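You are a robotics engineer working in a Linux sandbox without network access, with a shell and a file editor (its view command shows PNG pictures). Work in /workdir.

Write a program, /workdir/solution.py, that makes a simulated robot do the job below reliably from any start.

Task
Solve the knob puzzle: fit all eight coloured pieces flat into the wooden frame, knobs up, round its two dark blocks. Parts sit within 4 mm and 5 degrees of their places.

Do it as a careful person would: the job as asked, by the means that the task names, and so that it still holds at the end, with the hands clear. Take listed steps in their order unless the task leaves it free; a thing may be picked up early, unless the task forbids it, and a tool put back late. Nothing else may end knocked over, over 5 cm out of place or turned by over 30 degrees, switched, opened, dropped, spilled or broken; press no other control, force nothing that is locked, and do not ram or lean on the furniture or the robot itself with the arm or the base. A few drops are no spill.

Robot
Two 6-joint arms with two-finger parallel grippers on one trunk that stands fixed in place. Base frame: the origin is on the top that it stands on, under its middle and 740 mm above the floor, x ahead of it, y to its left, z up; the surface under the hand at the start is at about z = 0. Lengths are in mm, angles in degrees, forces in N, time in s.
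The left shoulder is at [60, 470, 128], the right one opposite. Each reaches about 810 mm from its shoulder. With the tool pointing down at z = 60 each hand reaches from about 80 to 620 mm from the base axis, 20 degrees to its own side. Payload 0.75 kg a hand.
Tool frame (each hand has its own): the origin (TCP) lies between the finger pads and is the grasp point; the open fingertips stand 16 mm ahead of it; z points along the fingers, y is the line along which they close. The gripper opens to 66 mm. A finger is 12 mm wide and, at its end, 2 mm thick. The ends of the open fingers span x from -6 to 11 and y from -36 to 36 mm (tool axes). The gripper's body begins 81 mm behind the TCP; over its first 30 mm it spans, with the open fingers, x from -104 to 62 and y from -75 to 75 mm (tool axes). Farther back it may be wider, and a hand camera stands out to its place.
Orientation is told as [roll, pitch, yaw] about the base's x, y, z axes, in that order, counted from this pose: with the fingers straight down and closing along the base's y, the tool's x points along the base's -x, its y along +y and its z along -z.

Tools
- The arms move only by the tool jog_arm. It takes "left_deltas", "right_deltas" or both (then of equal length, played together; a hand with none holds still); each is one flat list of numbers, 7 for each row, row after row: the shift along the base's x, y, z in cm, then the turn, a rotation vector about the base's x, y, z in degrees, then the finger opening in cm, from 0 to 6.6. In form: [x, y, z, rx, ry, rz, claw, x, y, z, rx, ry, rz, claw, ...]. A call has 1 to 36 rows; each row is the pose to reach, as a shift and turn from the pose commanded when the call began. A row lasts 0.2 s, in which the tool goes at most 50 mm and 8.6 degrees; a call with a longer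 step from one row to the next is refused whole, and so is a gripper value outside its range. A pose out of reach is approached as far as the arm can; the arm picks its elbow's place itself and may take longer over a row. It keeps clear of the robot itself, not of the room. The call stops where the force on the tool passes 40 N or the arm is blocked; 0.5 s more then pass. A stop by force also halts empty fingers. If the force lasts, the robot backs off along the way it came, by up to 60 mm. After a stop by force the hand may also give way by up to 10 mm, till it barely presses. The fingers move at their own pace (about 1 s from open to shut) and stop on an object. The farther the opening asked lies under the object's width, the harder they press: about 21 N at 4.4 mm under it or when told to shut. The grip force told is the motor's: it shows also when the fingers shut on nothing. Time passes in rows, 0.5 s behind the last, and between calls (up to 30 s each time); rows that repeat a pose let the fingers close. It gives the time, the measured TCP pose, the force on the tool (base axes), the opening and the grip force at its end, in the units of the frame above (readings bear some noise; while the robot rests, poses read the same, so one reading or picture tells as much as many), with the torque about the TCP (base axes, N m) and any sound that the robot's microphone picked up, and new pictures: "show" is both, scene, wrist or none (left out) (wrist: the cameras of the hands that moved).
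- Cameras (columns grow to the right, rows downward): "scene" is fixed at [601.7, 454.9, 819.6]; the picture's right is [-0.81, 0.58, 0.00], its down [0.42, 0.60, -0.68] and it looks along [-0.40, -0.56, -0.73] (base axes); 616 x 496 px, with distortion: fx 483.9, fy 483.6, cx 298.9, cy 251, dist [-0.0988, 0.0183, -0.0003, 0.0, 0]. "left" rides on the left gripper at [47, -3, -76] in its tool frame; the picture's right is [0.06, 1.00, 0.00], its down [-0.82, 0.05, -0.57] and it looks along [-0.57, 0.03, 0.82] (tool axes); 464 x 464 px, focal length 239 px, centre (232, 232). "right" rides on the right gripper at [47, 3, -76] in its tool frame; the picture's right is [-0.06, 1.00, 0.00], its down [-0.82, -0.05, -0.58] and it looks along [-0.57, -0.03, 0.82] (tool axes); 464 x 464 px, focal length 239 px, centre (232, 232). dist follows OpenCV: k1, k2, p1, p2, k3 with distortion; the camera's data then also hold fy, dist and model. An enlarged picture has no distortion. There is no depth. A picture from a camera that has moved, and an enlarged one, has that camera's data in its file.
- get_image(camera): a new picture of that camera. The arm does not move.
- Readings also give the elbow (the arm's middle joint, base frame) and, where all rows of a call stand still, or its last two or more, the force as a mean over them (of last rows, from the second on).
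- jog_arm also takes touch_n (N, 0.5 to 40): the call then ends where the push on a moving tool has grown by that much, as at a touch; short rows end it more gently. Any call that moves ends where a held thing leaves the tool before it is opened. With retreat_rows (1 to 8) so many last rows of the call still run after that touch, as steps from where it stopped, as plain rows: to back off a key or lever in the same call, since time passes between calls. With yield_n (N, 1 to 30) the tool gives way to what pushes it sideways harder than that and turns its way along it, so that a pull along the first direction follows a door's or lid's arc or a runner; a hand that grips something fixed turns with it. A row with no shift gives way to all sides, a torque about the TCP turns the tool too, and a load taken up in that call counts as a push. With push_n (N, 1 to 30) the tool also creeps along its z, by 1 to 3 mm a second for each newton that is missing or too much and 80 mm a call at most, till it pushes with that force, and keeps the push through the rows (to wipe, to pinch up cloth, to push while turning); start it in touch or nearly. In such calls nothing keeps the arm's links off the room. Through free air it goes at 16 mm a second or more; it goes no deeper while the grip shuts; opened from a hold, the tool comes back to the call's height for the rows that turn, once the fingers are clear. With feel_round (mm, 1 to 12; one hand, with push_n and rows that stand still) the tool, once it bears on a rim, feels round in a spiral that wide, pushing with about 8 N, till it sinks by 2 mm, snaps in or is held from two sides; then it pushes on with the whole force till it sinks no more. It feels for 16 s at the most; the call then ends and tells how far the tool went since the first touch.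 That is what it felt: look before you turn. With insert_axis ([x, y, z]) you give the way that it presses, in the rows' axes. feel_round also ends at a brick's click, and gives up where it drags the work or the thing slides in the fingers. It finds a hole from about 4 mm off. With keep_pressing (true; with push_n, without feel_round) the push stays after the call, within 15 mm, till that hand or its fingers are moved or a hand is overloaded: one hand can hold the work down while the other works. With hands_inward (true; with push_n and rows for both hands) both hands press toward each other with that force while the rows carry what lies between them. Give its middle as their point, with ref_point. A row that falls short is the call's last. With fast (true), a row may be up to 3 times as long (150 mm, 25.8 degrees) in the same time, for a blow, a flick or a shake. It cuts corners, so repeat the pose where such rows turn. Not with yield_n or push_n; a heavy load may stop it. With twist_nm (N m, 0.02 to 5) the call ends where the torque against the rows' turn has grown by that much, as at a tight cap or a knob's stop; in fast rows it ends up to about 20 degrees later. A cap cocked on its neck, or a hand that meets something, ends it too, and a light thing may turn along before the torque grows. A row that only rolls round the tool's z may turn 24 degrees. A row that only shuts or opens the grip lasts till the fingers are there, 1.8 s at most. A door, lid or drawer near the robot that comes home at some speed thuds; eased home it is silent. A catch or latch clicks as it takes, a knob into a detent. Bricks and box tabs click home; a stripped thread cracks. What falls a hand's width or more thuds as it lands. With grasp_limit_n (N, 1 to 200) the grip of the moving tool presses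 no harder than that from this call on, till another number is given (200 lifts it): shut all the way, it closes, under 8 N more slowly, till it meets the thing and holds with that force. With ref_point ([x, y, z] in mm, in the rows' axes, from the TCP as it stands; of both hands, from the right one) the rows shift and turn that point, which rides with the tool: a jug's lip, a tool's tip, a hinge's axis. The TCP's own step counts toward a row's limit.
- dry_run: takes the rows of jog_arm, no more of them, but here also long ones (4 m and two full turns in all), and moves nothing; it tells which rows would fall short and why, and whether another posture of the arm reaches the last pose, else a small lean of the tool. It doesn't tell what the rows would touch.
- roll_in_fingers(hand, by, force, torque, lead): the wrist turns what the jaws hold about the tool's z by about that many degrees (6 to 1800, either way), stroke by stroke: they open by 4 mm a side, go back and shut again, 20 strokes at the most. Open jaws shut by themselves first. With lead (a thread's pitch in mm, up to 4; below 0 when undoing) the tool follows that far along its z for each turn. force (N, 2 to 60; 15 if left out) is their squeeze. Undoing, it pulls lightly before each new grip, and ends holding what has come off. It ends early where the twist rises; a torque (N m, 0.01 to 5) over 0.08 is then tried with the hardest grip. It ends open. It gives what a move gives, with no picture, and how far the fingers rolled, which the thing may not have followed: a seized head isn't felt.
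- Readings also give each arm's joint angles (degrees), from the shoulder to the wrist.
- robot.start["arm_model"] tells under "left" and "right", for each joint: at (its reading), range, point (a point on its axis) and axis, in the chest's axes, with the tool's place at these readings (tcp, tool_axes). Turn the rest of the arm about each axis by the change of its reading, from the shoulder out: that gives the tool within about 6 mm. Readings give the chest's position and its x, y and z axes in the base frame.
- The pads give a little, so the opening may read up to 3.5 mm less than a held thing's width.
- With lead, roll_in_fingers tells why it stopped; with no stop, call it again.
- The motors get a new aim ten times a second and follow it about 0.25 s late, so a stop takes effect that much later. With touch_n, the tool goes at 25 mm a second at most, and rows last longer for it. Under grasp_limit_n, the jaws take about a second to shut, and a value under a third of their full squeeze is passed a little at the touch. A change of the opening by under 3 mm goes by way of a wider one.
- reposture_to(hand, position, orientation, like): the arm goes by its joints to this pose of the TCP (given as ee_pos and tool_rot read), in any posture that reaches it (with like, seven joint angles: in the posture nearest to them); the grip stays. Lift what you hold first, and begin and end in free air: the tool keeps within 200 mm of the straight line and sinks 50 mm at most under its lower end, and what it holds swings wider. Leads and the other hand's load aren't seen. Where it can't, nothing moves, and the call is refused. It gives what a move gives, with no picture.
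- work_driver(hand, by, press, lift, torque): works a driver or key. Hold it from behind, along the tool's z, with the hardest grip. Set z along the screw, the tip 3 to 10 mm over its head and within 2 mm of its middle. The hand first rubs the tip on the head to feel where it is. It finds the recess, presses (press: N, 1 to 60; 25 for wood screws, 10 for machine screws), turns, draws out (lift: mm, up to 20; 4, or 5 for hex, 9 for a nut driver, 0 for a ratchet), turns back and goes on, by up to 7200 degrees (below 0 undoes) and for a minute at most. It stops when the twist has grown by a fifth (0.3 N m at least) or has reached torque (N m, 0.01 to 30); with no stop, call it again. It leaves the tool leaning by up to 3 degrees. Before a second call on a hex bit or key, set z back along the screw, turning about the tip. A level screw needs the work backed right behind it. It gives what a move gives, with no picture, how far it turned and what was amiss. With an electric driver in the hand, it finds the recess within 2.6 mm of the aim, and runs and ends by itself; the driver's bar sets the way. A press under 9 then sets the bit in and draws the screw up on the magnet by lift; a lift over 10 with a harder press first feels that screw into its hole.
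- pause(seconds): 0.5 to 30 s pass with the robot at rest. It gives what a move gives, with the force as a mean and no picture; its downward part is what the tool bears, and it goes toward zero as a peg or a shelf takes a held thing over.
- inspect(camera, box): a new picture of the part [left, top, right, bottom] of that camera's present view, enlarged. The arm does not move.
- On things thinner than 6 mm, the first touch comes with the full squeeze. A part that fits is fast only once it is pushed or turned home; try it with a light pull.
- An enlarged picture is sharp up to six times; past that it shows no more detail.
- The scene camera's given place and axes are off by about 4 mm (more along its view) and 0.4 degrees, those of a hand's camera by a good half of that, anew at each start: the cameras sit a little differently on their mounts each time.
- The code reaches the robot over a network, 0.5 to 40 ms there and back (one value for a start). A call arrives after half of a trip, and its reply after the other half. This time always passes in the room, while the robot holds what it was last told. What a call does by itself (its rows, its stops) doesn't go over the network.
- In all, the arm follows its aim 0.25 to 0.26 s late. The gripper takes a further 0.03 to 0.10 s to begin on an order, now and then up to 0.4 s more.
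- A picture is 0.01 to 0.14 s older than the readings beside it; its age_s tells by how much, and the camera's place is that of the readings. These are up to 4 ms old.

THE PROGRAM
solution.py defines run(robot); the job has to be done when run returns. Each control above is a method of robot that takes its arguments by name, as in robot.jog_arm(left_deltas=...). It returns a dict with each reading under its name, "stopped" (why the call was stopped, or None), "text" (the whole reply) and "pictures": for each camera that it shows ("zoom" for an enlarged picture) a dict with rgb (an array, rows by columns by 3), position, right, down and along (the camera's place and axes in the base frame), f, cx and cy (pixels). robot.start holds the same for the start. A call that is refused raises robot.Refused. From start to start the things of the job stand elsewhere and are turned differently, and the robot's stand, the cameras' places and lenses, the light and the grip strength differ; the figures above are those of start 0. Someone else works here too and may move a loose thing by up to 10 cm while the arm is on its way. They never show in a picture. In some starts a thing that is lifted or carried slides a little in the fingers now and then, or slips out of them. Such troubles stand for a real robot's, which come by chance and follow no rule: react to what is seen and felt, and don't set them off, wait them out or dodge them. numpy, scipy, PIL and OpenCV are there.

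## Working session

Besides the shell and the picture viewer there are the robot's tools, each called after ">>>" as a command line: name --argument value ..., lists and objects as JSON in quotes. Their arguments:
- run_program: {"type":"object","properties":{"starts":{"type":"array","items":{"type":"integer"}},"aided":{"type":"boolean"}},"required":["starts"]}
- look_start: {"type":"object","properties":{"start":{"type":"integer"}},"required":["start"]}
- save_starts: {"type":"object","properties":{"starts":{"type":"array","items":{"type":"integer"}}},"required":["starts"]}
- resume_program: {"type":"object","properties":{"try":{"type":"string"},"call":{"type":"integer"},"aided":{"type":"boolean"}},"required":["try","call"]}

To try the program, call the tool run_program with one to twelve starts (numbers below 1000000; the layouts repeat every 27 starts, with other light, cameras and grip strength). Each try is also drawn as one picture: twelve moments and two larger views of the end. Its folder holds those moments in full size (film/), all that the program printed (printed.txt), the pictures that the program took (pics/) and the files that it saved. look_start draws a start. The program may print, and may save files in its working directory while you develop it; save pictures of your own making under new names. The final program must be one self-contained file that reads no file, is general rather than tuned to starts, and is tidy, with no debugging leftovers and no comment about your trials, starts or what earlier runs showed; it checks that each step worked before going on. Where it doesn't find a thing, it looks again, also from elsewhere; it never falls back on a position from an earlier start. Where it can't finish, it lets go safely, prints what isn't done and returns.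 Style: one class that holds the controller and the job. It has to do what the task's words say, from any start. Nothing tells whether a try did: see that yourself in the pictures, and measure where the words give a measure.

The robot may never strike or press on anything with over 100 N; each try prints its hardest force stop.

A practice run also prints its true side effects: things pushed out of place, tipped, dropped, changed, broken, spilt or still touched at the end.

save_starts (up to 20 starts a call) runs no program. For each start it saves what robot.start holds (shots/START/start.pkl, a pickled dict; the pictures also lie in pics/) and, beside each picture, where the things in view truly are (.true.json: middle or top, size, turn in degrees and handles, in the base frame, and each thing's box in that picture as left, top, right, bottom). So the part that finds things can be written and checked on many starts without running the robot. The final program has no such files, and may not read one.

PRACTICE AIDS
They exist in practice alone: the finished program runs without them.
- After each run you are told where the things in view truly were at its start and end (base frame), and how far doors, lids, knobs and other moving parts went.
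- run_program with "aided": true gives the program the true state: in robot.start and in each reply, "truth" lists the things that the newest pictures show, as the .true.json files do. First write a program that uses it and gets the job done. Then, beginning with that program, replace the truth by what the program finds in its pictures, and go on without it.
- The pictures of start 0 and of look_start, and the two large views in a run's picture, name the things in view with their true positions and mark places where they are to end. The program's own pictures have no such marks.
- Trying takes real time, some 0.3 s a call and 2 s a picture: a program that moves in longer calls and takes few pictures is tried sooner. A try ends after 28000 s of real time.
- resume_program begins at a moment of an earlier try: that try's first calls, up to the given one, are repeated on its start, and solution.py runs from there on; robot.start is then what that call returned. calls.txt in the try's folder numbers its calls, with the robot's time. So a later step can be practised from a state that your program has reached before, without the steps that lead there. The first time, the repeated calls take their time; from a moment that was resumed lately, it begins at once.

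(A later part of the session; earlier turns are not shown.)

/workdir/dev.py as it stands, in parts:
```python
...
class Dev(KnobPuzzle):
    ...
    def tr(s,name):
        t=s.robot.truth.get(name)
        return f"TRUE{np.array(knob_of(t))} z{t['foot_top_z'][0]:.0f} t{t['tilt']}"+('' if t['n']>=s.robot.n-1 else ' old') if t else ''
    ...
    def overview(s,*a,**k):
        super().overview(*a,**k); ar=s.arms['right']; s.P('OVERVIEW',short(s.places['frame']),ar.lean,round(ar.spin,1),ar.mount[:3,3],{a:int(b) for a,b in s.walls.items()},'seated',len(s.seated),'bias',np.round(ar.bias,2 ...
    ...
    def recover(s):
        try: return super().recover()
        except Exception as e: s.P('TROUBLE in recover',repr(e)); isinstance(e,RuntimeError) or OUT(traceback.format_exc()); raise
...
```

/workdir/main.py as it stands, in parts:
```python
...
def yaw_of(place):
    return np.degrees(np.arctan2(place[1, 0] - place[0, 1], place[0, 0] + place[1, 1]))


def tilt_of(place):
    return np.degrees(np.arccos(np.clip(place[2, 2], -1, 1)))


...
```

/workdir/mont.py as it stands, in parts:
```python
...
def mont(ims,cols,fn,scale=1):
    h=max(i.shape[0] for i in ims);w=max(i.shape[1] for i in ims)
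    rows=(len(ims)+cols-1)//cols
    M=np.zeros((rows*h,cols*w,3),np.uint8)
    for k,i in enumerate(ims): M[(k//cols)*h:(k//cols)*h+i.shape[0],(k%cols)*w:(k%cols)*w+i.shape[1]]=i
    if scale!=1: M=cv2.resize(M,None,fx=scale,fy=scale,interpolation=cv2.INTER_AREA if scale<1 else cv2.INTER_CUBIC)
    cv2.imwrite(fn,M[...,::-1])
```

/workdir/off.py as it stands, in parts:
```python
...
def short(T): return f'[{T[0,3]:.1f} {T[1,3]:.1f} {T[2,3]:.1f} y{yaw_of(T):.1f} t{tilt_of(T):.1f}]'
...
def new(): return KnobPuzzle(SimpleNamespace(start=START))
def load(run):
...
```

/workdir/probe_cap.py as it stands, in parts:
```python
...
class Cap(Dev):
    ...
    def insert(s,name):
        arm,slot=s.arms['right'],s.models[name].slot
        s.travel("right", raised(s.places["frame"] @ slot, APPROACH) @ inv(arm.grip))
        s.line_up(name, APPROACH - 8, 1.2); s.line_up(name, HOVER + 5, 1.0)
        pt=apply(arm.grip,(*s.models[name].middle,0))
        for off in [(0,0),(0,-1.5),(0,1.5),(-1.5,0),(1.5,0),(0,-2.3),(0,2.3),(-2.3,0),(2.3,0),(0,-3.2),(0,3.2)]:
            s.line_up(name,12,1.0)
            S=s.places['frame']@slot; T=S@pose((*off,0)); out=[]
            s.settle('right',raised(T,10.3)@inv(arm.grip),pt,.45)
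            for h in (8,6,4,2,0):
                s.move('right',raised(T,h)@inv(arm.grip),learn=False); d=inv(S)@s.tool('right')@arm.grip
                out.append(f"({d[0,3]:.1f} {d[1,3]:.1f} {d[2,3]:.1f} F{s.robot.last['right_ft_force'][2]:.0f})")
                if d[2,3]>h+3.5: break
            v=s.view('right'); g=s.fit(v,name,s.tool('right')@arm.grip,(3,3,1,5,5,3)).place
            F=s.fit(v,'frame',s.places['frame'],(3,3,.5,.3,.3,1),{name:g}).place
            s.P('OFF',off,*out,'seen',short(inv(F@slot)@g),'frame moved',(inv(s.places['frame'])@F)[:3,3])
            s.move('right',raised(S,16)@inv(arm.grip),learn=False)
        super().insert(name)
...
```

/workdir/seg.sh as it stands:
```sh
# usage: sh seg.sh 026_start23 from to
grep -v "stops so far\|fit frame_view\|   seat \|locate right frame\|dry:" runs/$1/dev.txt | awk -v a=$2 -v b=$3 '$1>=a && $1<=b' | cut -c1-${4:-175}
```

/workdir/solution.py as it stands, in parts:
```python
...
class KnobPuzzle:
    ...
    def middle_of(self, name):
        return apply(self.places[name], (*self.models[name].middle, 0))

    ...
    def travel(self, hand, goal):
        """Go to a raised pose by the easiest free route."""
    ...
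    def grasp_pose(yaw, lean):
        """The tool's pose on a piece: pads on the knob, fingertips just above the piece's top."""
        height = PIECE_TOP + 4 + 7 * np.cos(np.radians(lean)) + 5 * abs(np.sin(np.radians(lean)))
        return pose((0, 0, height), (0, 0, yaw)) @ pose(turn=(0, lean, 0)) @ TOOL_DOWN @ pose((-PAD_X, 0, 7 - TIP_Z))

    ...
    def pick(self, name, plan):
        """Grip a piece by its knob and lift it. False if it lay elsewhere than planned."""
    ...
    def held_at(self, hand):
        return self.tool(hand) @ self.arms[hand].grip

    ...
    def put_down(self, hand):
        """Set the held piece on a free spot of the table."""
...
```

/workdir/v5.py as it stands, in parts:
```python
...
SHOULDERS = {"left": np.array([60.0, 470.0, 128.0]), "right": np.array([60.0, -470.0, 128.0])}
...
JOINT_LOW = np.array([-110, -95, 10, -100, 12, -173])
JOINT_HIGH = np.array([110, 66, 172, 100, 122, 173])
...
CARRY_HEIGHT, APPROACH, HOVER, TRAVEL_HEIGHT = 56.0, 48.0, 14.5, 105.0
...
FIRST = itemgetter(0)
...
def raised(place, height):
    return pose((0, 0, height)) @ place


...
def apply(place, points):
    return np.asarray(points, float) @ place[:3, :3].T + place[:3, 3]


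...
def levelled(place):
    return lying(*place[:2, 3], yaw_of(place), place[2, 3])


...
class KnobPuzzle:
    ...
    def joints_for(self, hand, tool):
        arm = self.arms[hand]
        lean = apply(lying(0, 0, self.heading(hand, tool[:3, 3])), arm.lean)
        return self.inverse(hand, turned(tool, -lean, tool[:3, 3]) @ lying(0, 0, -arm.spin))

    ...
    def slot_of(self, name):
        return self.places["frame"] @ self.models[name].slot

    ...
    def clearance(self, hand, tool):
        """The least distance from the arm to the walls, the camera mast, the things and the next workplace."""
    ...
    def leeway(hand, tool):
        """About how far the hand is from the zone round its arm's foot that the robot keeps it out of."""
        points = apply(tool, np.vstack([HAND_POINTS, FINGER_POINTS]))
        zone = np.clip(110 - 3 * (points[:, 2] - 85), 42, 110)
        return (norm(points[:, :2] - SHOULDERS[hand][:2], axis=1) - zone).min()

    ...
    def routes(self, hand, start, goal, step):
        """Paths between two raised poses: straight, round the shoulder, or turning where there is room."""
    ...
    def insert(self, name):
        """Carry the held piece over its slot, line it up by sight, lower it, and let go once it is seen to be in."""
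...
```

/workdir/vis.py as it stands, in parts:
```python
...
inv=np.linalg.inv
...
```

View /workdir/runs/033_start247/film.png

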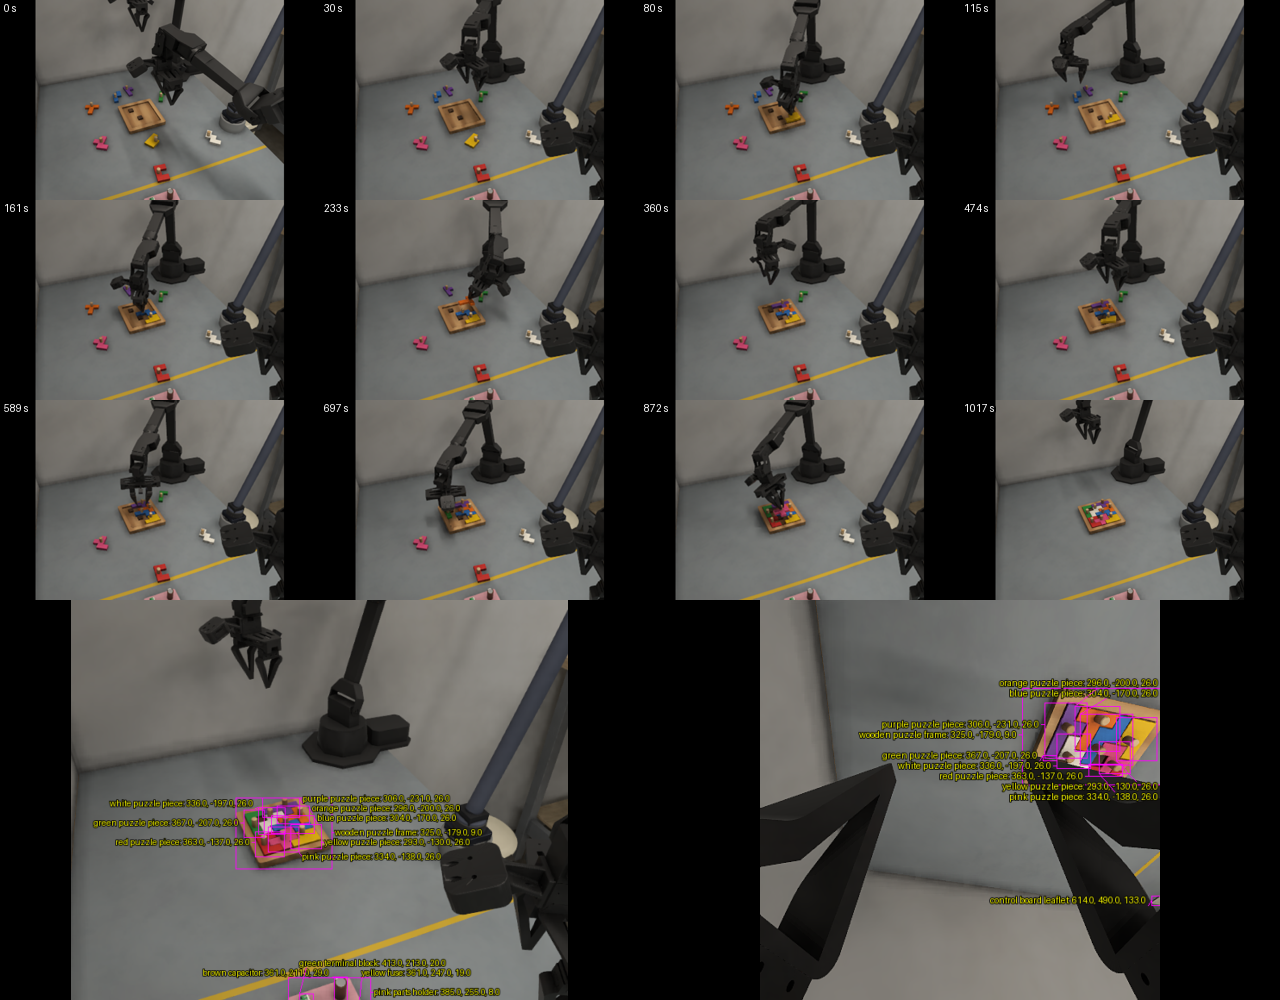

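```bash
cd /workdir; sh seg.sh 033_start247 270 360 210
```

```text
 286 OVERVIEW [324.5 -178.3 0.9 y92.2 t0.0] [ 0.5 -0.2  0. ] 2.1 [ 49.3   3.1 -77. ] {1: 596} seated 4 bias [0.07, -0.14, 0.32, -0.04, -0.06, 0.16] drag [ 0.2  0.1  0.   0.6  0.1 -0.1]
 288 PLAN white right 180 lean 0 True 0.7 cpu7
 294   locate right white [125.6 27.2 -2.0 y137.9 t0.1] sh0.99 n85 sc76 TRUE[125.9  27.6 138. ] z0 t0
 298     pick white [125.6 26.9 -1.1 y137.7 t0.1] sh0.96 n81 sc75 near 0.91 t0.6 TRUE[125.9  27.6 138. ] z0 t0
 301     pick white [126.0 26.8 -0.8 y137.7 t0.1] sh0.97 n76 sc70 near 1.07 t1.4 TRUE[125.9  27.6 138. ] z0 t0
 306     check_grip white [126.1 26.8 -0.7 y137.7 t0.2] sh0.97 n68 sc64 near 1.05 t1.4 TRUE[125.9  27.6 138. ] z0 t0
 312     check_grip white [337.7 -221.0 49.5 y91.9 t14.4] sh1.00 n74 sc71 FREE 8.07 t14.4 TRUE[ 337.7 -218.    92. ] z37 t12
 312 TROUBLE RuntimeError('the white piece is not seen upright in the fingers')
 317   locate scene frame [324.5 -184.9 -2.1 y92.3 t0.7] sh0.63 n402 sc236 TRUE[ 325. -179.   92.] z0 t0
 318   locate scene red [360.5 114.3 0.2 y83.8 t0.2] sh0.87 n81 sc65 TRUE[359.9 117.   84. ] z0 t0
 319   locate scene pink [505.9 -84.9 -1.3 y-29.8 t0.2] sh0.97 n75 sc67 TRUE[505. -81. -30.] z0 t0
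 320   locate scene green [198.6 -273.8 -0.1 y64.7 t0.1] sh0.97 n83 sc71 TRUE[ 197.3 -271.2   65. ] z0 t0
 320 SPOT [144.7 6.4 0.0 y137.1 t0.0] cpu7
 326   LOWER white (0.3 -0.8 13.3 F0) (0.5 0.1 11.9 F-1) (0.8 -1.8 10.9 F2)
 335   locate scene frame [324.5 -184.8 -2.0 y92.3 t0.7] sh0.63 n402 sc234 TRUE[ 325. -179.   92.] z0 t0
 336   locate scene red [360.4 114.2 0.1 y83.8 t0.2] sh0.86 n80 sc64 TRUE[359.9 117.   84. ] z0 t0
 337   locate scene pink [506.0 -84.2 -0.7 y-29.8 t0.3] sh0.99 n76 sc66 TRUE[505. -81. -30.] z0 t0
 338   locate scene white [142.8 7.7 -0.4 y137.0 t0.2] sh0.90 n60 sc47 TRUE[142.6  11.4 137. ] z0 t0
 339   locate scene green [198.6 -273.8 -0.1 y64.7 t0.1] sh0.98 n84 sc73 TRUE[ 197.3 -271.2   65. ] z0 t0
 353     UNSEATED yellow [1.2 -1.0 0.0 y0.0 t0.0] sh0.09 n14 sc1 aside1.6 free [3.4 0.8 1.2 y0.5 t1.6] up1.2 1.70 TRUE[ 303.3 -140.3   68. ] z8 t12
 353     UNSEATED blue [-2.7 -3.2 -0.0 y-4.1 t0.0] sh1.00 n180 sc164 aside5.2 free [-3.1 -3.2 0.3 y-4.4 t2.6] up0.5 1.02 TRUE[ 318.6 -182.3   88. ] z10 t0
 353   FALLEN audit yellow [305.1 -136.0 12.5 y69.1 t14.2] TRUE[ 303.3 -140.3   68. ] z8 t12
 353 OVERVIEW [326.1 -179.0 0.2 y92.2 t0.0] [ 0.1 -0.3  0. ] 2.1 [ 49.4   3.1 -77.1] {1: 596} seated 3 bias [-0.02, -0.03, 0.07, 0.02, -0.12, -0.0] drag [ 0.1 -0.  -0.3  0.2 -0.2 -0. ]
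```

```bash
cd /workdir; sed -n 296,335p runs/033_start247/calls.txt | cut -c1-200; sh seg.sh 033_start242 540 587 200
```

```text
296 388.3 s jog_arm
297 389.4 s pause
298 389.4 s inspect
299 391.1 s jog_arm
300 392.2 s pause
301 392.2 s inspect
302 393.8 s jog_arm
303 395.1 s jog_arm
304 396.4 s jog_arm
305 397.4 s pause
306 397.4 s inspect
307 399.4 s jog_arm
308 401.4 s jog_arm
309 401.4 s dry_run
310 406.2 s jog_arm
311 407.2 s pause
312 407.2 s get_image
313 408.7 s jog_arm
314 408.8 s dry_run
315 413.5 s jog_arm
316 413.5 s get_image
317 414.2 s inspect
318 416.8 s inspect
319 417.8 s inspect
320 418.5 s inspect
321 425.6 s dry_run
322 427.2 s jog_arm
323 429.6 s jog_arm
324 430.9 s jog_arm
325 432.2 s jog_arm
326 433.6 s jog_arm
327 434.9 s jog_arm
328 436.2 s jog_arm
329 438.2 s jog_arm
330 439.9 s jog_arm
331 440.0 s dry_run
332 444.7 s jog_arm
333 445.4 s reposture_to
334 445.4 s get_image
335 446.2 s inspect
 541     check_grip green [184.5 -294.4 58.2 y-24.7 t0.2] sh0.98 n58 sc55 near 1.01 t0.6 TRUE[ 181.3 -298.1  -23. ] z51 t0
 541     fit sight [223.2 -257.5 7.1 y-24.8 t0.0] sh0.99 n365 sc347 [0.12, 0.14, 0.26]
 544     check_grip green [184.2 -294.6 37.3 y-25.1 t0.4] sh0.98 n57 sc51 near 1.03 t1.8 TRUE[ 180.3 -298.1  -23. ] z30 t0
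 544     fit sight [224.0 -257.8 6.8 y-25.0 t0.1] sh0.99 n377 sc356 [0.1, 0.12, 0.21]
 544   SIGHT [-0.5 -0.2 20.5 y-0.2 t0.4] aside 0.5 up 20.5 TRUE[ 180.3 -298.1  -23. ] z30 t0
 547     settle 0.5 2 [ 0.2 -0.2  0.4  0.2 -0.1  0. ]
 553   LOWER green (0.2 0.1 12.0 F-0) (0.3 0.9 10.2 F2) (0.1 0.2 7.1 F-2) (1.3 1.0 6.5 F5) (1.6 0.7 1.6 F0) (0.6 0.9 0.3 F5)
 555     check_grip green [186.0 -293.8 17.0 y-24.0 t1.1] sh1.00 n59 sc57 near 1.05 t0.8 TRUE[ 181.5 -298.   -22. ] z10 t1
 555     fit sight [225.0 -257.7 6.3 y-25.0 t0.3] sh0.97 n311 sc281 [0.1, 0.15, 0.23]
 555   SIGHT [0.0 0.8 0.6 y1.1 t1.3] aside 1.1 up 1.6 TRUE[ 181.5 -298.   -22. ] z10 t1
 564 TROUBLE RuntimeError('the frame is not where it was')
 570   locate scene frame [221.2 -255.5 -1.5 y-23.5 t0.3] sh0.92 n938 sc787 TRUE[ 219. -261.  -23.] z0 t0
 584 OVERVIEW [215.2 -259.1 4.3 y-23.6 t0.0] [-3.6  0.1  0. ] -2.7 [ 46.9   3.8 -79. ] {0: 746, 1: 590} seated 8 bias [0.02, 0.01, 0.12, 0.03, -0.06, -0.02] drag [-0.  -0.   0.4  0.6 -0.1  0.4]
```

```bash
cd /workdir; ls runs/033_start247/pics | grep -E "^(0?31[0-9]|0?28[0-9])" | head -40; ls runs/033_start247/pics | head -5; cat mont.py
```

```text
284_right.json
284_right.png
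288_right.json
288_right.png
315_right.json
315_right.png
317_zoom.json
317_zoom.png
000_left.json
000_left.png
000_right.json
000_right.png
000_scene.json
import pickle,sys,cv2,numpy as np
def mont(ims,cols,fn,scale=1):
    h=max(i.shape[0] for i in ims);w=max(i.shape[1] for i in ims)
    rows=(len(ims)+cols-1)//cols
    M=np.zeros((rows*h,cols*w,3),np.uint8)
    for k,i in enumerate(ims): M[(k//cols)*h:(k//cols)*h+i.shape[0],(k%cols)*w:(k%cols)*w+i.shape[1]]=i
    if scale!=1: M=cv2.resize(M,None,fx=scale,fy=scale,interpolation=cv2.INTER_AREA if scale<1 else cv2.INTER_CUBIC)
    cv2.imwrite(fn,M[...,::-1])
```

```bash
cd /workdir; cat > t36.py <<'E'
import pickle,sys
from mont import *
sys.path.insert(0,'.')
K=pickle.load(open('runs/033_start247/fits.pkl','rb'))
ims={}
for k in K:
    n=k['view']['n']
    if n in (306,312,317,335,285,286) : ims[n]=k['view']['rgb']
print(sorted(ims))
mont([cv2.resize(np.array(ims[n]),(464,464)) for n in sorted(ims)],3,'pics/m247.png')
E
python3 t36.py
```

```text
[286, 306, 312, 317, 335]
```

View /workdir/pics/m247.png

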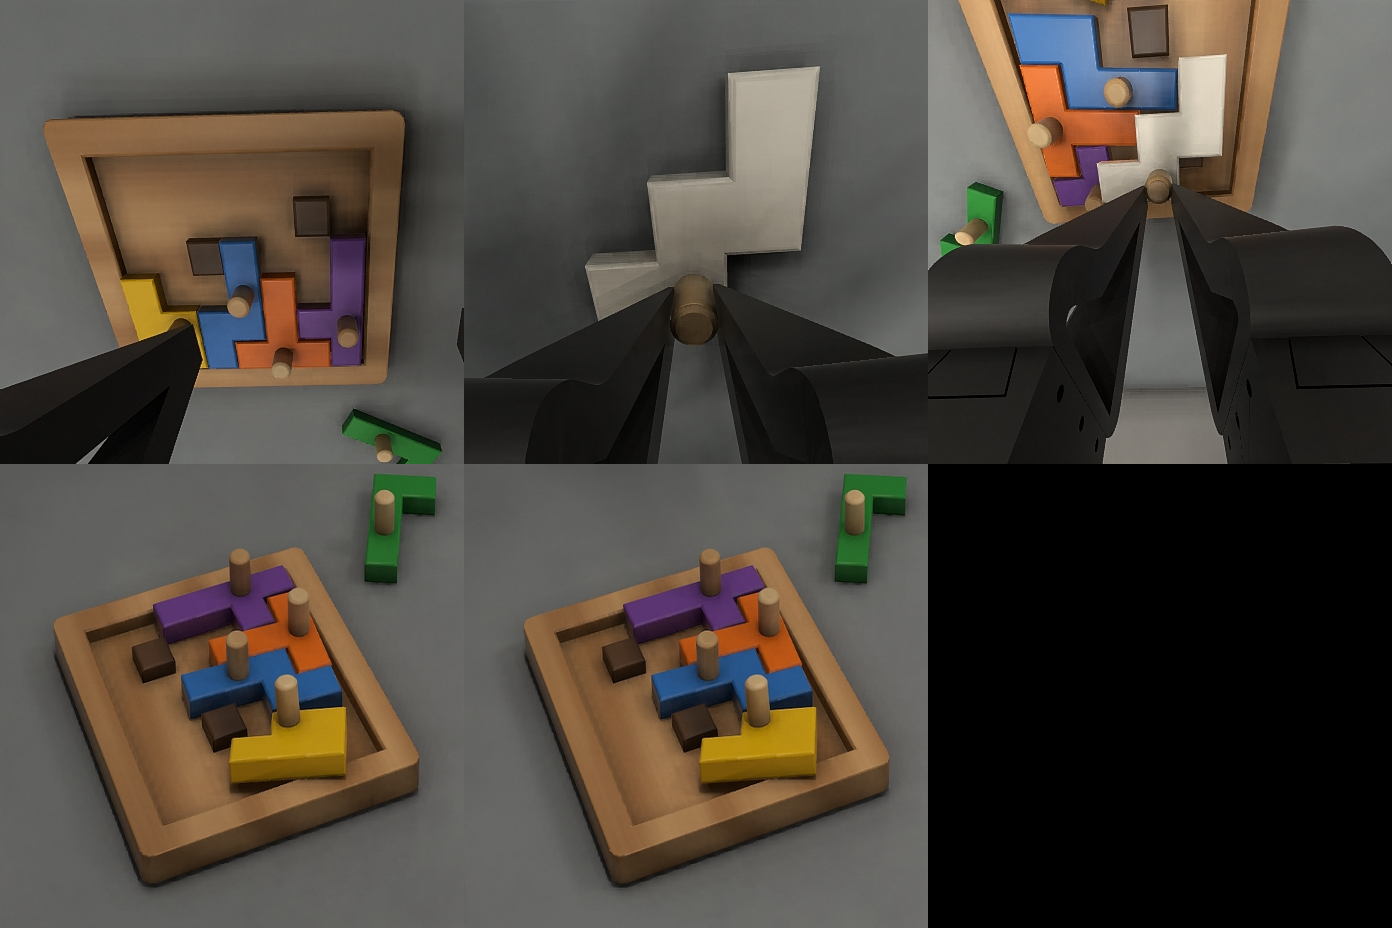

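```bash
cd /workdir; cat > t37.py <<'E'
import pickle,sys,glob,numpy as np
sys.path.insert(0,'.')
from main import *
tot=0
for d in sorted(glob.glob('runs/02[5-9]_*')+glob.glob('runs/03[0-3]_*')):
    try: K=pickle.load(open(d+'/fits.pkl','rb'))
    except Exception as e: continue
    last=None; byn={}
    for k in K:
        if k['caller']=='check_grip': byn.setdefault(k['view']['n'],[]).append(k)
    for n in sorted(byn):
        ks=byn[n]; near,free=ks[0],ks[-1]
        k=free if free['fit'].score>1.3*near['fit'].score+3 else near
        g=inv(k['view']['pose'])@k['fit'].place
        zoom=k['view']['focal'][0]>300
        if not zoom and last is not None and last[0]==k['name']:
            dlt=inv(last[1])@g
            tot+=last[2]
            if norm(dlt[:3,3])>2.5 or tilt_of(dlt)>3 or k['fit'].share<.5:
                t=k['truth']
                print(d[5:],n,k['name'],'carry' if last[2] else 'later',np.round(dlt[:3,3],1),'tilt %.0f yaw %.0f sh %.2f'%(tilt_of(dlt),yaw_of(dlt),k['fit'].share),'true low',t and t['foot_top_z'][0],t and t['tilt'])
        last=(k['name'],g,zoom)
print(tot)
E
python3 t37.py 2>&1 | tail -70
```

```text
026_start0 173 orange carry [ 1.6  7.6 -1.7] tilt 15 yaw 3 sh 0.84 true low 45.0 18
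026_start18 348 orange later [0.1 0.1 1. ] tilt 4 yaw -0 sh 1.00 true low 10.0 1
026_start23 684 white later [ 0.8  0.  -1.5] tilt 5 yaw 0 sh 1.00 true low 10.0 1
026_start41 440 purple carry [-10.7  -3.9  -5.2] tilt 15 yaw 4 sh 0.31 true low 39.0 39
026_start6 346 red later [-0.5 -1.7 -1.6] tilt 5 yaw 1 sh 0.93 true low 45.0 4
027_start12 174 orange carry [-1.   0.8 -3.7] tilt 3 yaw -2 sh 0.98 true low 48.0 4
027_start15 401 green later [-1.8  0.2  0.2] tilt 6 yaw 1 sh 1.00 true low 10.0 5
027_start15 414 green later [-0.5  0.2  5.4] tilt 4 yaw 1 sh 0.90 true low 10.0 5
027_start15 417 green later [-1.3  1.3 -3.9] tilt 11 yaw 0 sh 0.97 true low 22.0 5
027_start20 458 yellow carry [ 0.   0.3 -2.1] tilt 4 yaw 0 sh 0.96 true low 59.0 1
027_start25 105 pink later [-0.1  0.2 -5.6] tilt 1 yaw -2 sh 1.00 true low 10.0 0
029_start216 173 orange carry [ 2.4  6.2 -6.5] tilt 10 yaw -6 sh 0.90 true low 39.0 19
029_start216 414 pink carry [-0.6  0.  -3.8] tilt 3 yaw 0 sh 0.91 true low 52.0 1
029_start220 550 pink carry [ 0.1 -1.4 -0.9] tilt 4 yaw -3 sh 1.00 true low 56.0 5
029_start221 154 blue later [ 0.6  1.8 -0.3] tilt 5 yaw 0 sh 1.00 true low 10.0 4
029_start221 591 purple carry [-6.9  3.4 -6.7] tilt 4 yaw 5 sh 0.55 true low 42.0 25
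029_start221 597 purple later [ 0.1 -0.4 -0. ] tilt 0 yaw 1 sh 0.48 true low 19.0 24
029_start223 446 pink later [-0.2  0.9 -0.3] tilt 3 yaw -0 sh 0.98 true low 20.0 1
029_start225 381 pink later [-0.6 -0.9 -3.7] tilt 5 yaw -0 sh 0.92 true low 23.0 5
030_start229 481 purple carry [0.4 0.1 0.1] tilt 0 yaw -2 sh 0.42 true low 60.0 89
030_start229 610 green carry [ 0.6 -0.8  3.1] tilt 2 yaw 0 sh 0.95 true low 59.0 0
030_start230 695 white later [4.  1.6 1.7] tilt 14 yaw -1 sh 0.85 true low 7.0 17
030_start231 640 blue later [-0.3  0.5  0.3] tilt 5 yaw 2 sh 1.00 true low 10.0 0
030_start234 288 orange later [-0.6 -0.2  0. ] tilt 6 yaw 1 sh 1.00 true low 10.0 1
031_start228 178 yellow later [1.9 0.3 2.5] tilt 3 yaw -0 sh 1.00 true low 10.0 9
031_start229 461 orange later [ 4.4 -1.2  0. ] tilt 0 yaw -6 sh 0.28 true low 16.0 41
031_start229 776 pink later [-1.   0.5  2.1] tilt 9 yaw -1 sh 1.00 true low 7.0 12
031_start229 1024 orange later [ 3.2  2.2 -0. ] tilt 0 yaw -1 sh 0.38 true low 9.0 21
031_start229 1248 orange later [ 0.5 -0.2  2.5] tilt 2 yaw 1 sh 0.90 true low 17.0 11
031_start229 1515 orange later [3.4 0.6 4.5] tilt 9 yaw 7 sh 0.92 true low 20.0 13
031_start229 1654 orange later [ 2.3  3.6 -0.1] tilt 0 yaw -1 sh 0.74 true low 11.0 16
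031_start234 733 green later [-4.   0.3  0.8] tilt 11 yaw 1 sh 1.00 true low 10.0 10
031_start234 1591 green later [2.2 3.1 4.2] tilt 14 yaw -0 sh 1.00 true low 15.0 14
031_start237 749 purple carry [ 0.9 -0.1 -1.2] tilt 4 yaw -0 sh 1.00 true low 56.0 1
031_start238 351 red later [-0.6 -0.1 -1.9] tilt 3 yaw 0 sh 0.89 true low 47.0 3
031_start238 1107 white later [-0.8 -2.2 -0. ] tilt 0 yaw 0 sh 0.48 true low 14.0 21
032_start229 662 white later [1.5 4.5 2.4] tilt 14 yaw -2 sh 0.98 true low 17.0 16
032_start229 823 pink carry [-1.6  1.1 -0. ] tilt 4 yaw 5 sh 1.00 true low 54.0 4
032_start229 940 white later [0.8 2.  2.7] tilt 5 yaw -8 sh 0.91 true low 24.0 9
032_start229 953 white later [1.  0.6 0.9] tilt 7 yaw -6 sh 0.80 true low 9.0 20
032_start229 1064 white later [-0.8  0.5  1.7] tilt 5 yaw -1 sh 0.99 true low 27.0 2
032_start229 1077 white later [1.9 0.7 0.3] tilt 4 yaw -10 sh 0.91 true low 20.0 4
032_start238 335 red carry [ -1.6  -2.1 -13.7] tilt 1 yaw 4 sh 0.95 true low 43.0 0
032_start238 396 yellow carry [0.2 0.  0.4] tilt 4 yaw -0 sh 1.00 true low 58.0 0
032_start238 678 white carry [ 2.9  4.5 -0.1] tilt 7 yaw 3 sh 1.00 true low 52.0 6
033_start244 384 red later [1.1 0.2 2. ] tilt 6 yaw -0 sh 1.00 true low 10.0 6
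033_start247 256 purple later [-0.4  1.6 -1.9] tilt 5 yaw -1 sh 1.00 true low 23.0 5
033_start247 312 white carry [ -3.5  -0.8 -10.3] tilt 14 yaw -0 sh 1.00 true low 37.0 12
033_start249 388 orange later [0.  2.6 0. ] tilt 0 yaw 1 sh 0.78 true low 29.0 0
033_start250 424 pink carry [0.4 0.1 0.3] tilt 6 yaw -0 sh 0.96 true low 55.0 2
496
```

```bash
cd /workdir; sh seg.sh 029_start216 145 175 190; echo; sh seg.sh 027_start12 145 175 190; echo; sh seg.sh 029_start221 560 592 190; echo;  sh seg.sh 026_start41 410 441 190; cat off.py; grep -A25 "orange" runs/033_start243/dev.txt | grep -E "PLAN|check_grip orange" | head -4
```

```text
 149 OVERVIEW [270.3 -177.1 2.4 y104.3 t0.0] [-2.   1.6  0. ] -2.8 [ 49.6   4.9 -78.6] {0: 750, 1: 594} seated 2 bias [-0.0, 0.03, 0.1, 0.05, 0.01, 0.11] drag [ 0.4  0.   0.5 -0.1  0.2  0.6]
 151 PLAN orange right 60 lean 29 True 5.7 cpu3
 156   locate right orange [90.1 -325.5 -3.9 y15.6 t3.8] sh1.00 n96 sc91 TRUE[ 100.5 -332.8   16. ] z0 t0
 160     pick orange [91.1 -325.7 -3.0 y15.5 t0.6] sh0.95 n78 sc70 near 1.00 t0.8 TRUE[ 100.5 -332.8   16. ] z0 t0
 163     pick orange [90.8 -325.2 -1.1 y15.5 t0.3] sh1.00 n76 sc74 near 1.00 t0.5 TRUE[ 100.5 -332.8   16. ] z0 t0
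 167     check_grip orange [91.0 -325.3 -0.9 y15.3 t0.3] sh1.00 n58 sc56 near 1.01 t1.4 TRUE[ 100.5 -332.8   16. ] z0 t0
 173     check_grip orange [219.3 -210.2 51.7 y98.2 t10.9] sh0.90 n44 sc35 FREE 7.60 t10.9 TRUE[ 232.1 -214.1   96. ] z39 t19
 173 TROUBLE RuntimeError('the orange piece is not seen upright in the fingers')

 149 OVERVIEW [335.8 -269.4 1.4 y19.1 t0.0] [ 0.9 -2.  -0. ] -1.5 [ 46.5   2.3 -76.3] {0: 730} seated 2 bias [-0.06, -0.05, 0.06, -0.07, -0.0, -0.03] drag [-0.1 -0.   0.5  1.4  0.8  0.5]
 151 PLAN orange right 156 lean 22 True 3.8 cpu4
 156   locate right orange [141.6 -301.7 2.4 y-115.4 t0.6] sh1.00 n93 sc88 TRUE[ 139.1 -297.5 -115. ] z0 t0
 160     pick orange [141.9 -302.1 4.0 y-115.2 t0.5] sh1.00 n92 sc90 near 1.00 t0.6 TRUE[ 139.1 -297.5 -115. ] z0 t0
 163     pick orange [142.4 -302.4 3.9 y-115.1 t0.6] sh1.00 n80 sc77 near 1.00 t0.7 TRUE[ 139.1 -297.5 -115. ] z0 t0
 167     check_grip orange [142.2 -302.0 4.2 y-115.1 t0.6] sh1.00 n63 sc61 near 1.01 t1.0 TRUE[ 139.1 -297.5 -115. ] z0 t0
 174     check_grip orange [296.9 -228.7 53.3 y17.3 t3.5] sh0.98 n62 sc59 FREE 2.99 t3.5 TRUE[ 293.8 -224.    18. ] z48 t4
 174     fit sight [338.9 -272.6 1.9 y18.4 t0.4] sh0.98 n311 sc294 [0.11, 0.08, 0.2]

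 567 OVERVIEW [289.6 -180.1 1.3 y5.3 t0.0] [-1.   1.7  0. ] -1.0 [ 48.5   4.7 -79.2] {0: 690, 1: 572} seated 7 bias [-0.18, 0.04, 0.14, -0.06, -0.04, -0.09] drag [ 0.4 -0.1  0.1  1.   0.3  0
 569 PLAN purple right 156 lean 29 True 5.3 cpu7
 574   locate right purple [179.3 -380.2 -4.9 y-94.7 t1.2] sh0.97 n91 sc82 TRUE[ 186.7 -386.7  -94. ] z0 t0
 578     pick purple [180.2 -380.4 -4.2 y-95.3 t1.8] sh0.96 n82 sc68 near 1.01 t2.7 TRUE[ 186.7 -386.7  -94. ] z0 t0
 581     pick purple [180.8 -380.6 -3.3 y-95.4 t1.2] sh1.00 n73 sc68 near 0.96 t2.4 TRUE[ 186.7 -386.7  -94. ] z0 t0
 585     check_grip purple [181.5 -380.9 -3.1 y-95.4 t1.2] sh1.00 n59 sc56 near 1.01 t0.7 TRUE[ 186.7 -387.7  -94. ] z0 t0
 591     check_grip purple [219.4 -153.9 52.2 y10.3 t4.1] sh0.55 n24 sc12 FREE 3.01 t4.1 TRUE[ 231.1 -160.3   12. ] z42 t25
 591     fit sight [282.9 -183.4 -3.6 y5.4 t1.3] sh0.99 n626 sc579 [0.12, 0.08, 0.16]

 418 PLAN purple right 108 lean -15 True 13.6 cpu5
 423   locate right purple [136.6 -570.8 -4.7 y-5.3 t0.6] sh0.88 n73 sc58 TRUE[ 134.5 -570.5   -3. ] z0 t0
 427     pick purple [137.3 -572.9 0.4 y-5.7 t0.2] sh0.99 n81 sc76 near 1.01 t0.6 TRUE[ 134.5 -570.5   -3. ] z0 t0
 430     pick purple [137.1 -573.1 0.8 y-5.6 t0.8] sh0.97 n72 sc66 near 0.93 t2.1 TRUE[ 134.5 -570.5   -3. ] z0 t0
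 434     check_grip purple [139.6 -572.6 0.9 y-6.6 t0.9] sh0.96 n54 sc51 near 1.00 t1.3 TRUE[ 137.7 -569.3   -4. ] z0 t0
 440     check_grip purple [363.3 -223.2 52.9 y-33.5 t15.6] sh0.31 n19 sc5 FREE 4.53 t15.6 TRUE[ 372.3 -228.1  -34. ] z39 t39
 440 TROUBLE RuntimeError('the purple piece is not seen in the fingers')
import pickle,copy
from main import *
from mont import mont
np.set_printoptions(suppress=True,linewidth=200,precision=2)
def short(T): return f'[{T[0,3]:.1f} {T[1,3]:.1f} {T[2,3]:.1f} y{yaw_of(T):.1f} t{tilt_of(T):.1f}]'
START=pickle.load(open('shots/0/start.pkl','rb'))
def new(): return KnobPuzzle(SimpleNamespace(start=START))
def load(run):
    K=pickle.load(open(f'runs/{run}/fits.pkl','rb')); V={}
    for k in K:
        vs=k.get('views',[k['view']]); k['views']=[]
        for v in vs:
            if v['n'] not in V: V[v['n']]=np.float32(v['rgb'])/k['tb']
            k['views'].append(SimpleNamespace(**v,image=V[v['n']]))
        k['view']=k['views'][-1]; k['n']=k['view'].n
    return K
def residuals(p,view,name,place,others,reach=1.5):
    kinds,pairs,normals,scale=p.outline(view,name,place,others or {})
    E=np.zeros((len(kinds),2))
    for kind in set(kinds):
        s=kinds==kind
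        for c in (0,1): E[s,c]=p.find_edges(view,kind,p.project(view,apply(place,pairs[s,c])),normals[s],max(2,round(reach*np.median(scale))))
    c=abs(E).argmin(1); r=np.arange(len(c)); e=E[r,c]; f=np.isfinite(e); points=pairs[r,c]
    return kinds,points,p.project(view,apply(place,points)),normals,scale,np.where(f,e,0),f
def draw(p,view,items,others,k=2,gain=1.3):
    im=cv2.resize(np.uint8(np.clip(view.rgb*gain,0,255)),None,fx=k,fy=k,interpolation=cv2.INTER_CUBIC)
    for name,place in items.items():
        kinds,points,pixels,normals,scale,e,f=residuals(p,view,name,place,others)
        for (u,v),ee,ff in zip(pixels,e,f):
            cv2.circle(im,(int((u+.5)*k*16-8),int((v+.5)*k*16-8)),20,(0,255,0) if ff and abs(ee)<1 else (255,0,255) if ff else (0,255,255),-1,cv2.LINE_AA,4)
    return im
  57 PLAN yellow right 228 lean 0 True 0.7 cpu3
 176 PLAN orange right 60 lean 29 False 9.5 cpu3
 192     check_grip orange [91.2 -325.0 -0.5 y15.2 t0.5] sh1.00 n59 sc57 near 1.01 t1.7 TRUE[ 100.5 -332.8   16. ] z0 t0
 206 PLAN orange right 156 lean 0 True 0.7 cpu4
```

```bash
cd /workdir; cat > t38.py <<'E'
from off import *
import sys
np.set_printoptions(precision=1)
def case(run,n0,n1):
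    K=load(run); p=new()
    a=[k for k in K if k['n']==n0 and k['caller']=='check_grip'][0]; b=[k for k in K if k['n']==n1 and k['caller']=='check_grip'][0]
    name=a['name']; arm=p.arms['right']=a['view'].arm
    p.places={'frame':a['frame']}; p.seated=a['seated']; p.extent=np.array([680,590,100.])
    grip=b['view'].arm.grip; arm.held=name; arm.grip=grip
    start=raised(levelled(a['fit'].place),CARRY_HEIGHT)@b['view'].arm.grasp
    goal=raised(p.slot_of(name),APPROACH)@inv(grip)
    print(run,name,'seated',list(p.seated),'start',short(start@grip),'goal',short(goal@grip),'now',short(b['guess']))
    opts=[]
    for i,path in enumerate(p.routes('right',start,goal,28)):
        joints=np.array([p.joints_for('right',t) for t in path])
        outside=np.maximum(JOINT_LOW-joints,joints-JOINT_HIGH).max()
        cramped=40-min(min(p.clearance('right',t),p.leeway('right',t)+15) for t in path)
        cost=max(0,cramped)+10*max(0,outside-3)+len(path)/10
        opts.append((cost,i,path,joints)); print('  route',i,round(cost,1),round(outside,1),round(cramped,1),len(path))
    _,i,path,joints=min(opts,key=FIRST)
    for t,j in zip(path,joints):
        P=t@grip; pts=apply(P,p.models[name].solids).reshape(-1,3)
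        kn=[apply(p.slot_of(o),(0,0,32)) for o in p.seated]
        print('   ',short(P),j,'foot %.0f'%norm(pts[:,:2]-SHOULDERS['right'][:2],axis=1).min(),'knob %.0f'%min(norm(pts[:,:2]-k[:2],axis=1).min() for k in kn))
case('029_start216',167,173)
case('029_start221',585,591)
case('026_start41',434,440)
E
python3 t38.py
```

```text
029_start216 orange seated ['yellow', 'blue'] start [90.8 -326.3 55.4 y15.1 t0.1] goal [226.8 -208.8 60.4 y104.3 t0.0] now [225.9 -211.0 58.2 y104.1 t0.6]
  route 0 2.0 -30.1 -6.1 20
  route 1 2.0 -27.3 -6.0 20
  route 2 4.8 -20.7 -6.7 48
  route 3 4.0 -31.0 -7.1 40
  route 4 5.3 -25.4 -5.6 53
    [91.6 -325.6 55.4 y15.7 t0.1] [ 75.5 -10.9 135.6   1.6  82.9   1.4] foot 101 knob 193
    [94.2 -323.6 55.5 y17.3 t0.1] [ 75.8 -10.5 135.1   0.9  82.9   0.2] foot 105 knob 190
    [98.3 -320.4 55.7 y20.0 t0.1] [ 76.2  -9.8 134.3  -0.2  82.9  -1.6] foot 111 knob 185
    [104.0 -315.8 55.9 y23.7 t0.1] [ 76.7  -9.  133.3  -1.8  82.8  -4.1] foot 119 knob 177
    [111.1 -310.2 56.1 y28.2 t0.1] [ 77.3  -8.  132.2  -3.8  82.6  -7.3] foot 131 knob 168
    [119.4 -303.5 56.4 y33.5 t0.1] [ 77.9  -7.1 131.   -6.1  82.3 -11.1] foot 144 knob 158
    [128.7 -295.9 56.8 y39.5 t0.1] [ 78.5  -6.1 129.9  -8.6  81.8 -15.4] foot 158 knob 147
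    [138.7 -287.6 57.1 y46.0 t0.1] [ 79.1  -5.3 128.8 -11.4  80.9 -20.1] foot 168 knob 133
    [149.3 -278.7 57.5 y52.8 t0.1] [ 79.5  -4.6 127.9 -14.3  79.7 -25.2] foot 181 knob 119
    [160.0 -269.5 57.9 y59.7 t0.1] [ 79.8  -4.1 127.2 -17.1  78.2 -30.6] foot 195 knob 105
    [170.7 -260.2 58.3 y66.7 t0.1] [ 79.9  -3.8 126.8 -19.9  76.3 -36. ] foot 208 knob 91
    [181.1 -251.1 58.7 y73.5 t0.0] [ 79.8  -3.6 126.5 -22.5  74.2 -41.4] foot 220 knob 78
    [190.8 -242.3 59.1 y80.0 t0.0] [ 79.5  -3.6 126.4 -24.9  71.8 -46.6] foot 232 knob 66
    [199.8 -234.2 59.4 y85.9 t0.0] [ 79.   -3.6 126.5 -26.9  69.3 -51.6] foot 244 knob 50
    [207.7 -226.9 59.7 y91.3 t0.0] [ 78.4  -3.7 126.6 -28.6  67.  -56.1] foot 255 knob 37
    [214.4 -220.6 59.9 y95.8 t0.0] [ 77.8  -3.8 126.7 -29.9  64.8 -60.1] foot 265 knob 27
    [219.7 -215.5 60.1 y99.5 t0.0] [ 77.2  -3.9 126.8 -30.9  62.9 -63.4] foot 273 knob 20
    [223.6 -211.8 60.3 y102.1 t0.0] [ 76.7  -4.  126.8 -31.6  61.5 -65.9] foot 279 knob 16
    [226.0 -209.6 60.4 y103.8 t0.0] [ 76.4  -4.  126.9 -31.9  60.6 -67.4] foot 283 knob 14
    [226.8 -208.8 60.4 y104.3 t0.0] [ 76.3  -4.  126.9 -32.1  60.3 -67.9] foot 284 knob 14
029_start221 purple seated ['red', 'pink', 'yellow', 'blue', 'orange', 'white', 'green'] start [181.1 -381.5 53.1 y-95.6 t0.1] goal [227.1 -155.8 59.3 y5.3 t0.0] now [226.6 -156.5 58.9 y5.4 t0.3]
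  route 0 2.2 -31.5 -1.1 22
  route 1 2.2 -31.5 -0.8 22
  route 2 3.9 -24.0 -3.5 39
  route 3 3.3 -31.5 -5.0 33
  route 4 4.3 -28.3 -3.5 43
    [181.4 -380.4 53.1 y-95.0 t0.1] [ 45.8 -11.8 136.6  -6.5  81.1 -11.8] foot 111 knob 156
    [182.1 -377.1 53.2 y-93.5 t0.1] [ 46.8 -11.4 136.2  -6.8  81.1 -12.2] foot 113 knob 152
    [183.2 -371.7 53.4 y-91.0 t0.1] [ 48.4 -10.8 135.5  -7.2  81.  -12.9] foot 117 knob 145
    [184.9 -364.4 53.6 y-87.5 t0.1] [ 50.6  -9.9 134.6  -7.9  80.9 -14. ] foot 121 knob 137
    [186.9 -355.1 53.8 y-83.2 t0.1] [ 53.1  -8.8 133.4  -8.7  80.8 -15.4] foot 128 knob 126
    [189.3 -344.1 54.2 y-78.2 t0.1] [ 55.9  -7.6 132.   -9.8  80.6 -17.3] foot 136 knob 114
    [192.1 -331.5 54.5 y-72.4 t0.1] [ 58.8  -6.2 130.4 -11.1  80.4 -19.5] foot 145 knob 100
    [195.1 -317.7 54.9 y-66.1 t0.1] [ 61.7  -4.8 128.7 -12.7  80.  -22.3] foot 156 knob 87
    [198.3 -302.9 55.3 y-59.3 t0.1] [ 64.6  -3.3 126.9 -14.5  79.5 -25.4] foot 168 knob 74
    [201.7 -287.3 55.8 y-52.3 t0.1] [ 67.2  -1.9 125.2 -16.4  78.8 -29. ] foot 182 knob 63
    [205.1 -271.2 56.2 y-45.1 t0.0] [ 69.6  -0.6 123.5 -18.4  77.9 -32.9] foot 196 knob 49
    [208.5 -255.0 56.7 y-38.0 t0.0] [ 71.7   0.7 121.9 -20.4  76.8 -37. ] foot 212 knob 41
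    [211.7 -239.1 57.1 y-30.9 t0.0] [ 73.5   1.7 120.5 -22.4  75.4 -41.2] foot 227 knob 30
    [214.7 -223.8 57.5 y-24.2 t0.0] [ 74.9   2.7 119.3 -24.3  73.9 -45.4] foot 241 knob 17
    [217.5 -209.3 57.9 y-17.9 t0.0] [ 76.1   3.5 118.2 -26.   72.3 -49.6] foot 255 knob 16
    [220.0 -196.1 58.3 y-12.1 t0.0] [ 76.9   4.1 117.3 -27.5  70.6 -53.5] foot 268 knob 1
    [222.1 -184.3 58.6 y-7.0 t0.0] [ 77.6   4.7 116.6 -28.7  69.  -57. ] foot 280 knob 3
    [223.9 -174.3 58.8 y-2.7 t0.0] [ 78.    5.1 116.  -29.7  67.5 -60.2] foot 290 knob 9
    [225.3 -166.4 59.0 y0.7 t0.0] [ 78.3   5.4 115.6 -30.4  66.2 -62.7] foot 299 knob 16
    [226.3 -160.5 59.2 y3.2 t0.0] [ 78.4   5.6 115.3 -30.9  65.3 -64.6] foot 305 knob 15
    [226.9 -157.0 59.3 y4.8 t0.0] [ 78.5   5.8 115.1 -31.2  64.7 -65.8] foot 309 knob 15
    [227.1 -155.8 59.3 y5.3 t0.0] [ 78.5   5.8 115.  -31.3  64.5 -66.1] foot 311 knob 14Traceback (most recent call last):
  File "/workdir/t38.py", line 27, in <module>
    case('026_start41',434,440)
    ~~~~^^^^^^^^^^^^^^^^^^^^^^^
  File "/workdir/t38.py", line 10, in case
    start=raised(levelled(a['fit'].place),CARRY_HEIGHT)@b['view'].arm.grasp
                                                        ^^^^^^^^^^^^^^^^^^^
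AttributeError: 'types.SimpleNamespace' object has no attribute 'grasp'. Did you mean: 'grip'?
```

```bash
cd /workdir; cat > exp1.py <<'E'
from dev import *
import dev
class X(Dev):
    watch=False
    def peek(s,tag):
        s.robot.get_image(camera='right'); a=s.arms['right']
        s.P('PEEK',tag,s.tr(a.held),'bel',short(s.held_at('right')),'open',a.opening,'F',s.robot.last['right_ft_force'],s.robot.last['right_grip_force'])
    def move(s,hand,goal,*a,**k):
        super().move(hand,goal,*a,**k)
        if s.arms[hand].held: s.peek('move')
    def solve(s):
        s.recover(); s.overview()
        fr=s.middle_of('frame')
        name,yaw,lean=('orange',60,29) if norm(s.middle_of('orange')[:2]-(106,-352))<20 else ('purple',108,-15) if s.middle_of('purple')[1]<-540 else ('orange',156,22)
        for _ in range(2):
            plan=SimpleNamespace(hand='right',yaw=yaw,grasp=s.grasp_pose(yaw,lean),direct=True)
            if s.pick(name,plan): break
        arm=s.arms['right']
        s.travel('right',raised(s.slot_of(name),APPROACH)@inv(arm.grip)); s.peek('travel')
        s.put_down('right')
def run(robot): dev.run(robot,X)
E
printf "import sys\nsys.path.insert(0,'/workdir')\nfrom exp1 import run\n" > solution.py
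```

```text
(no output)
```

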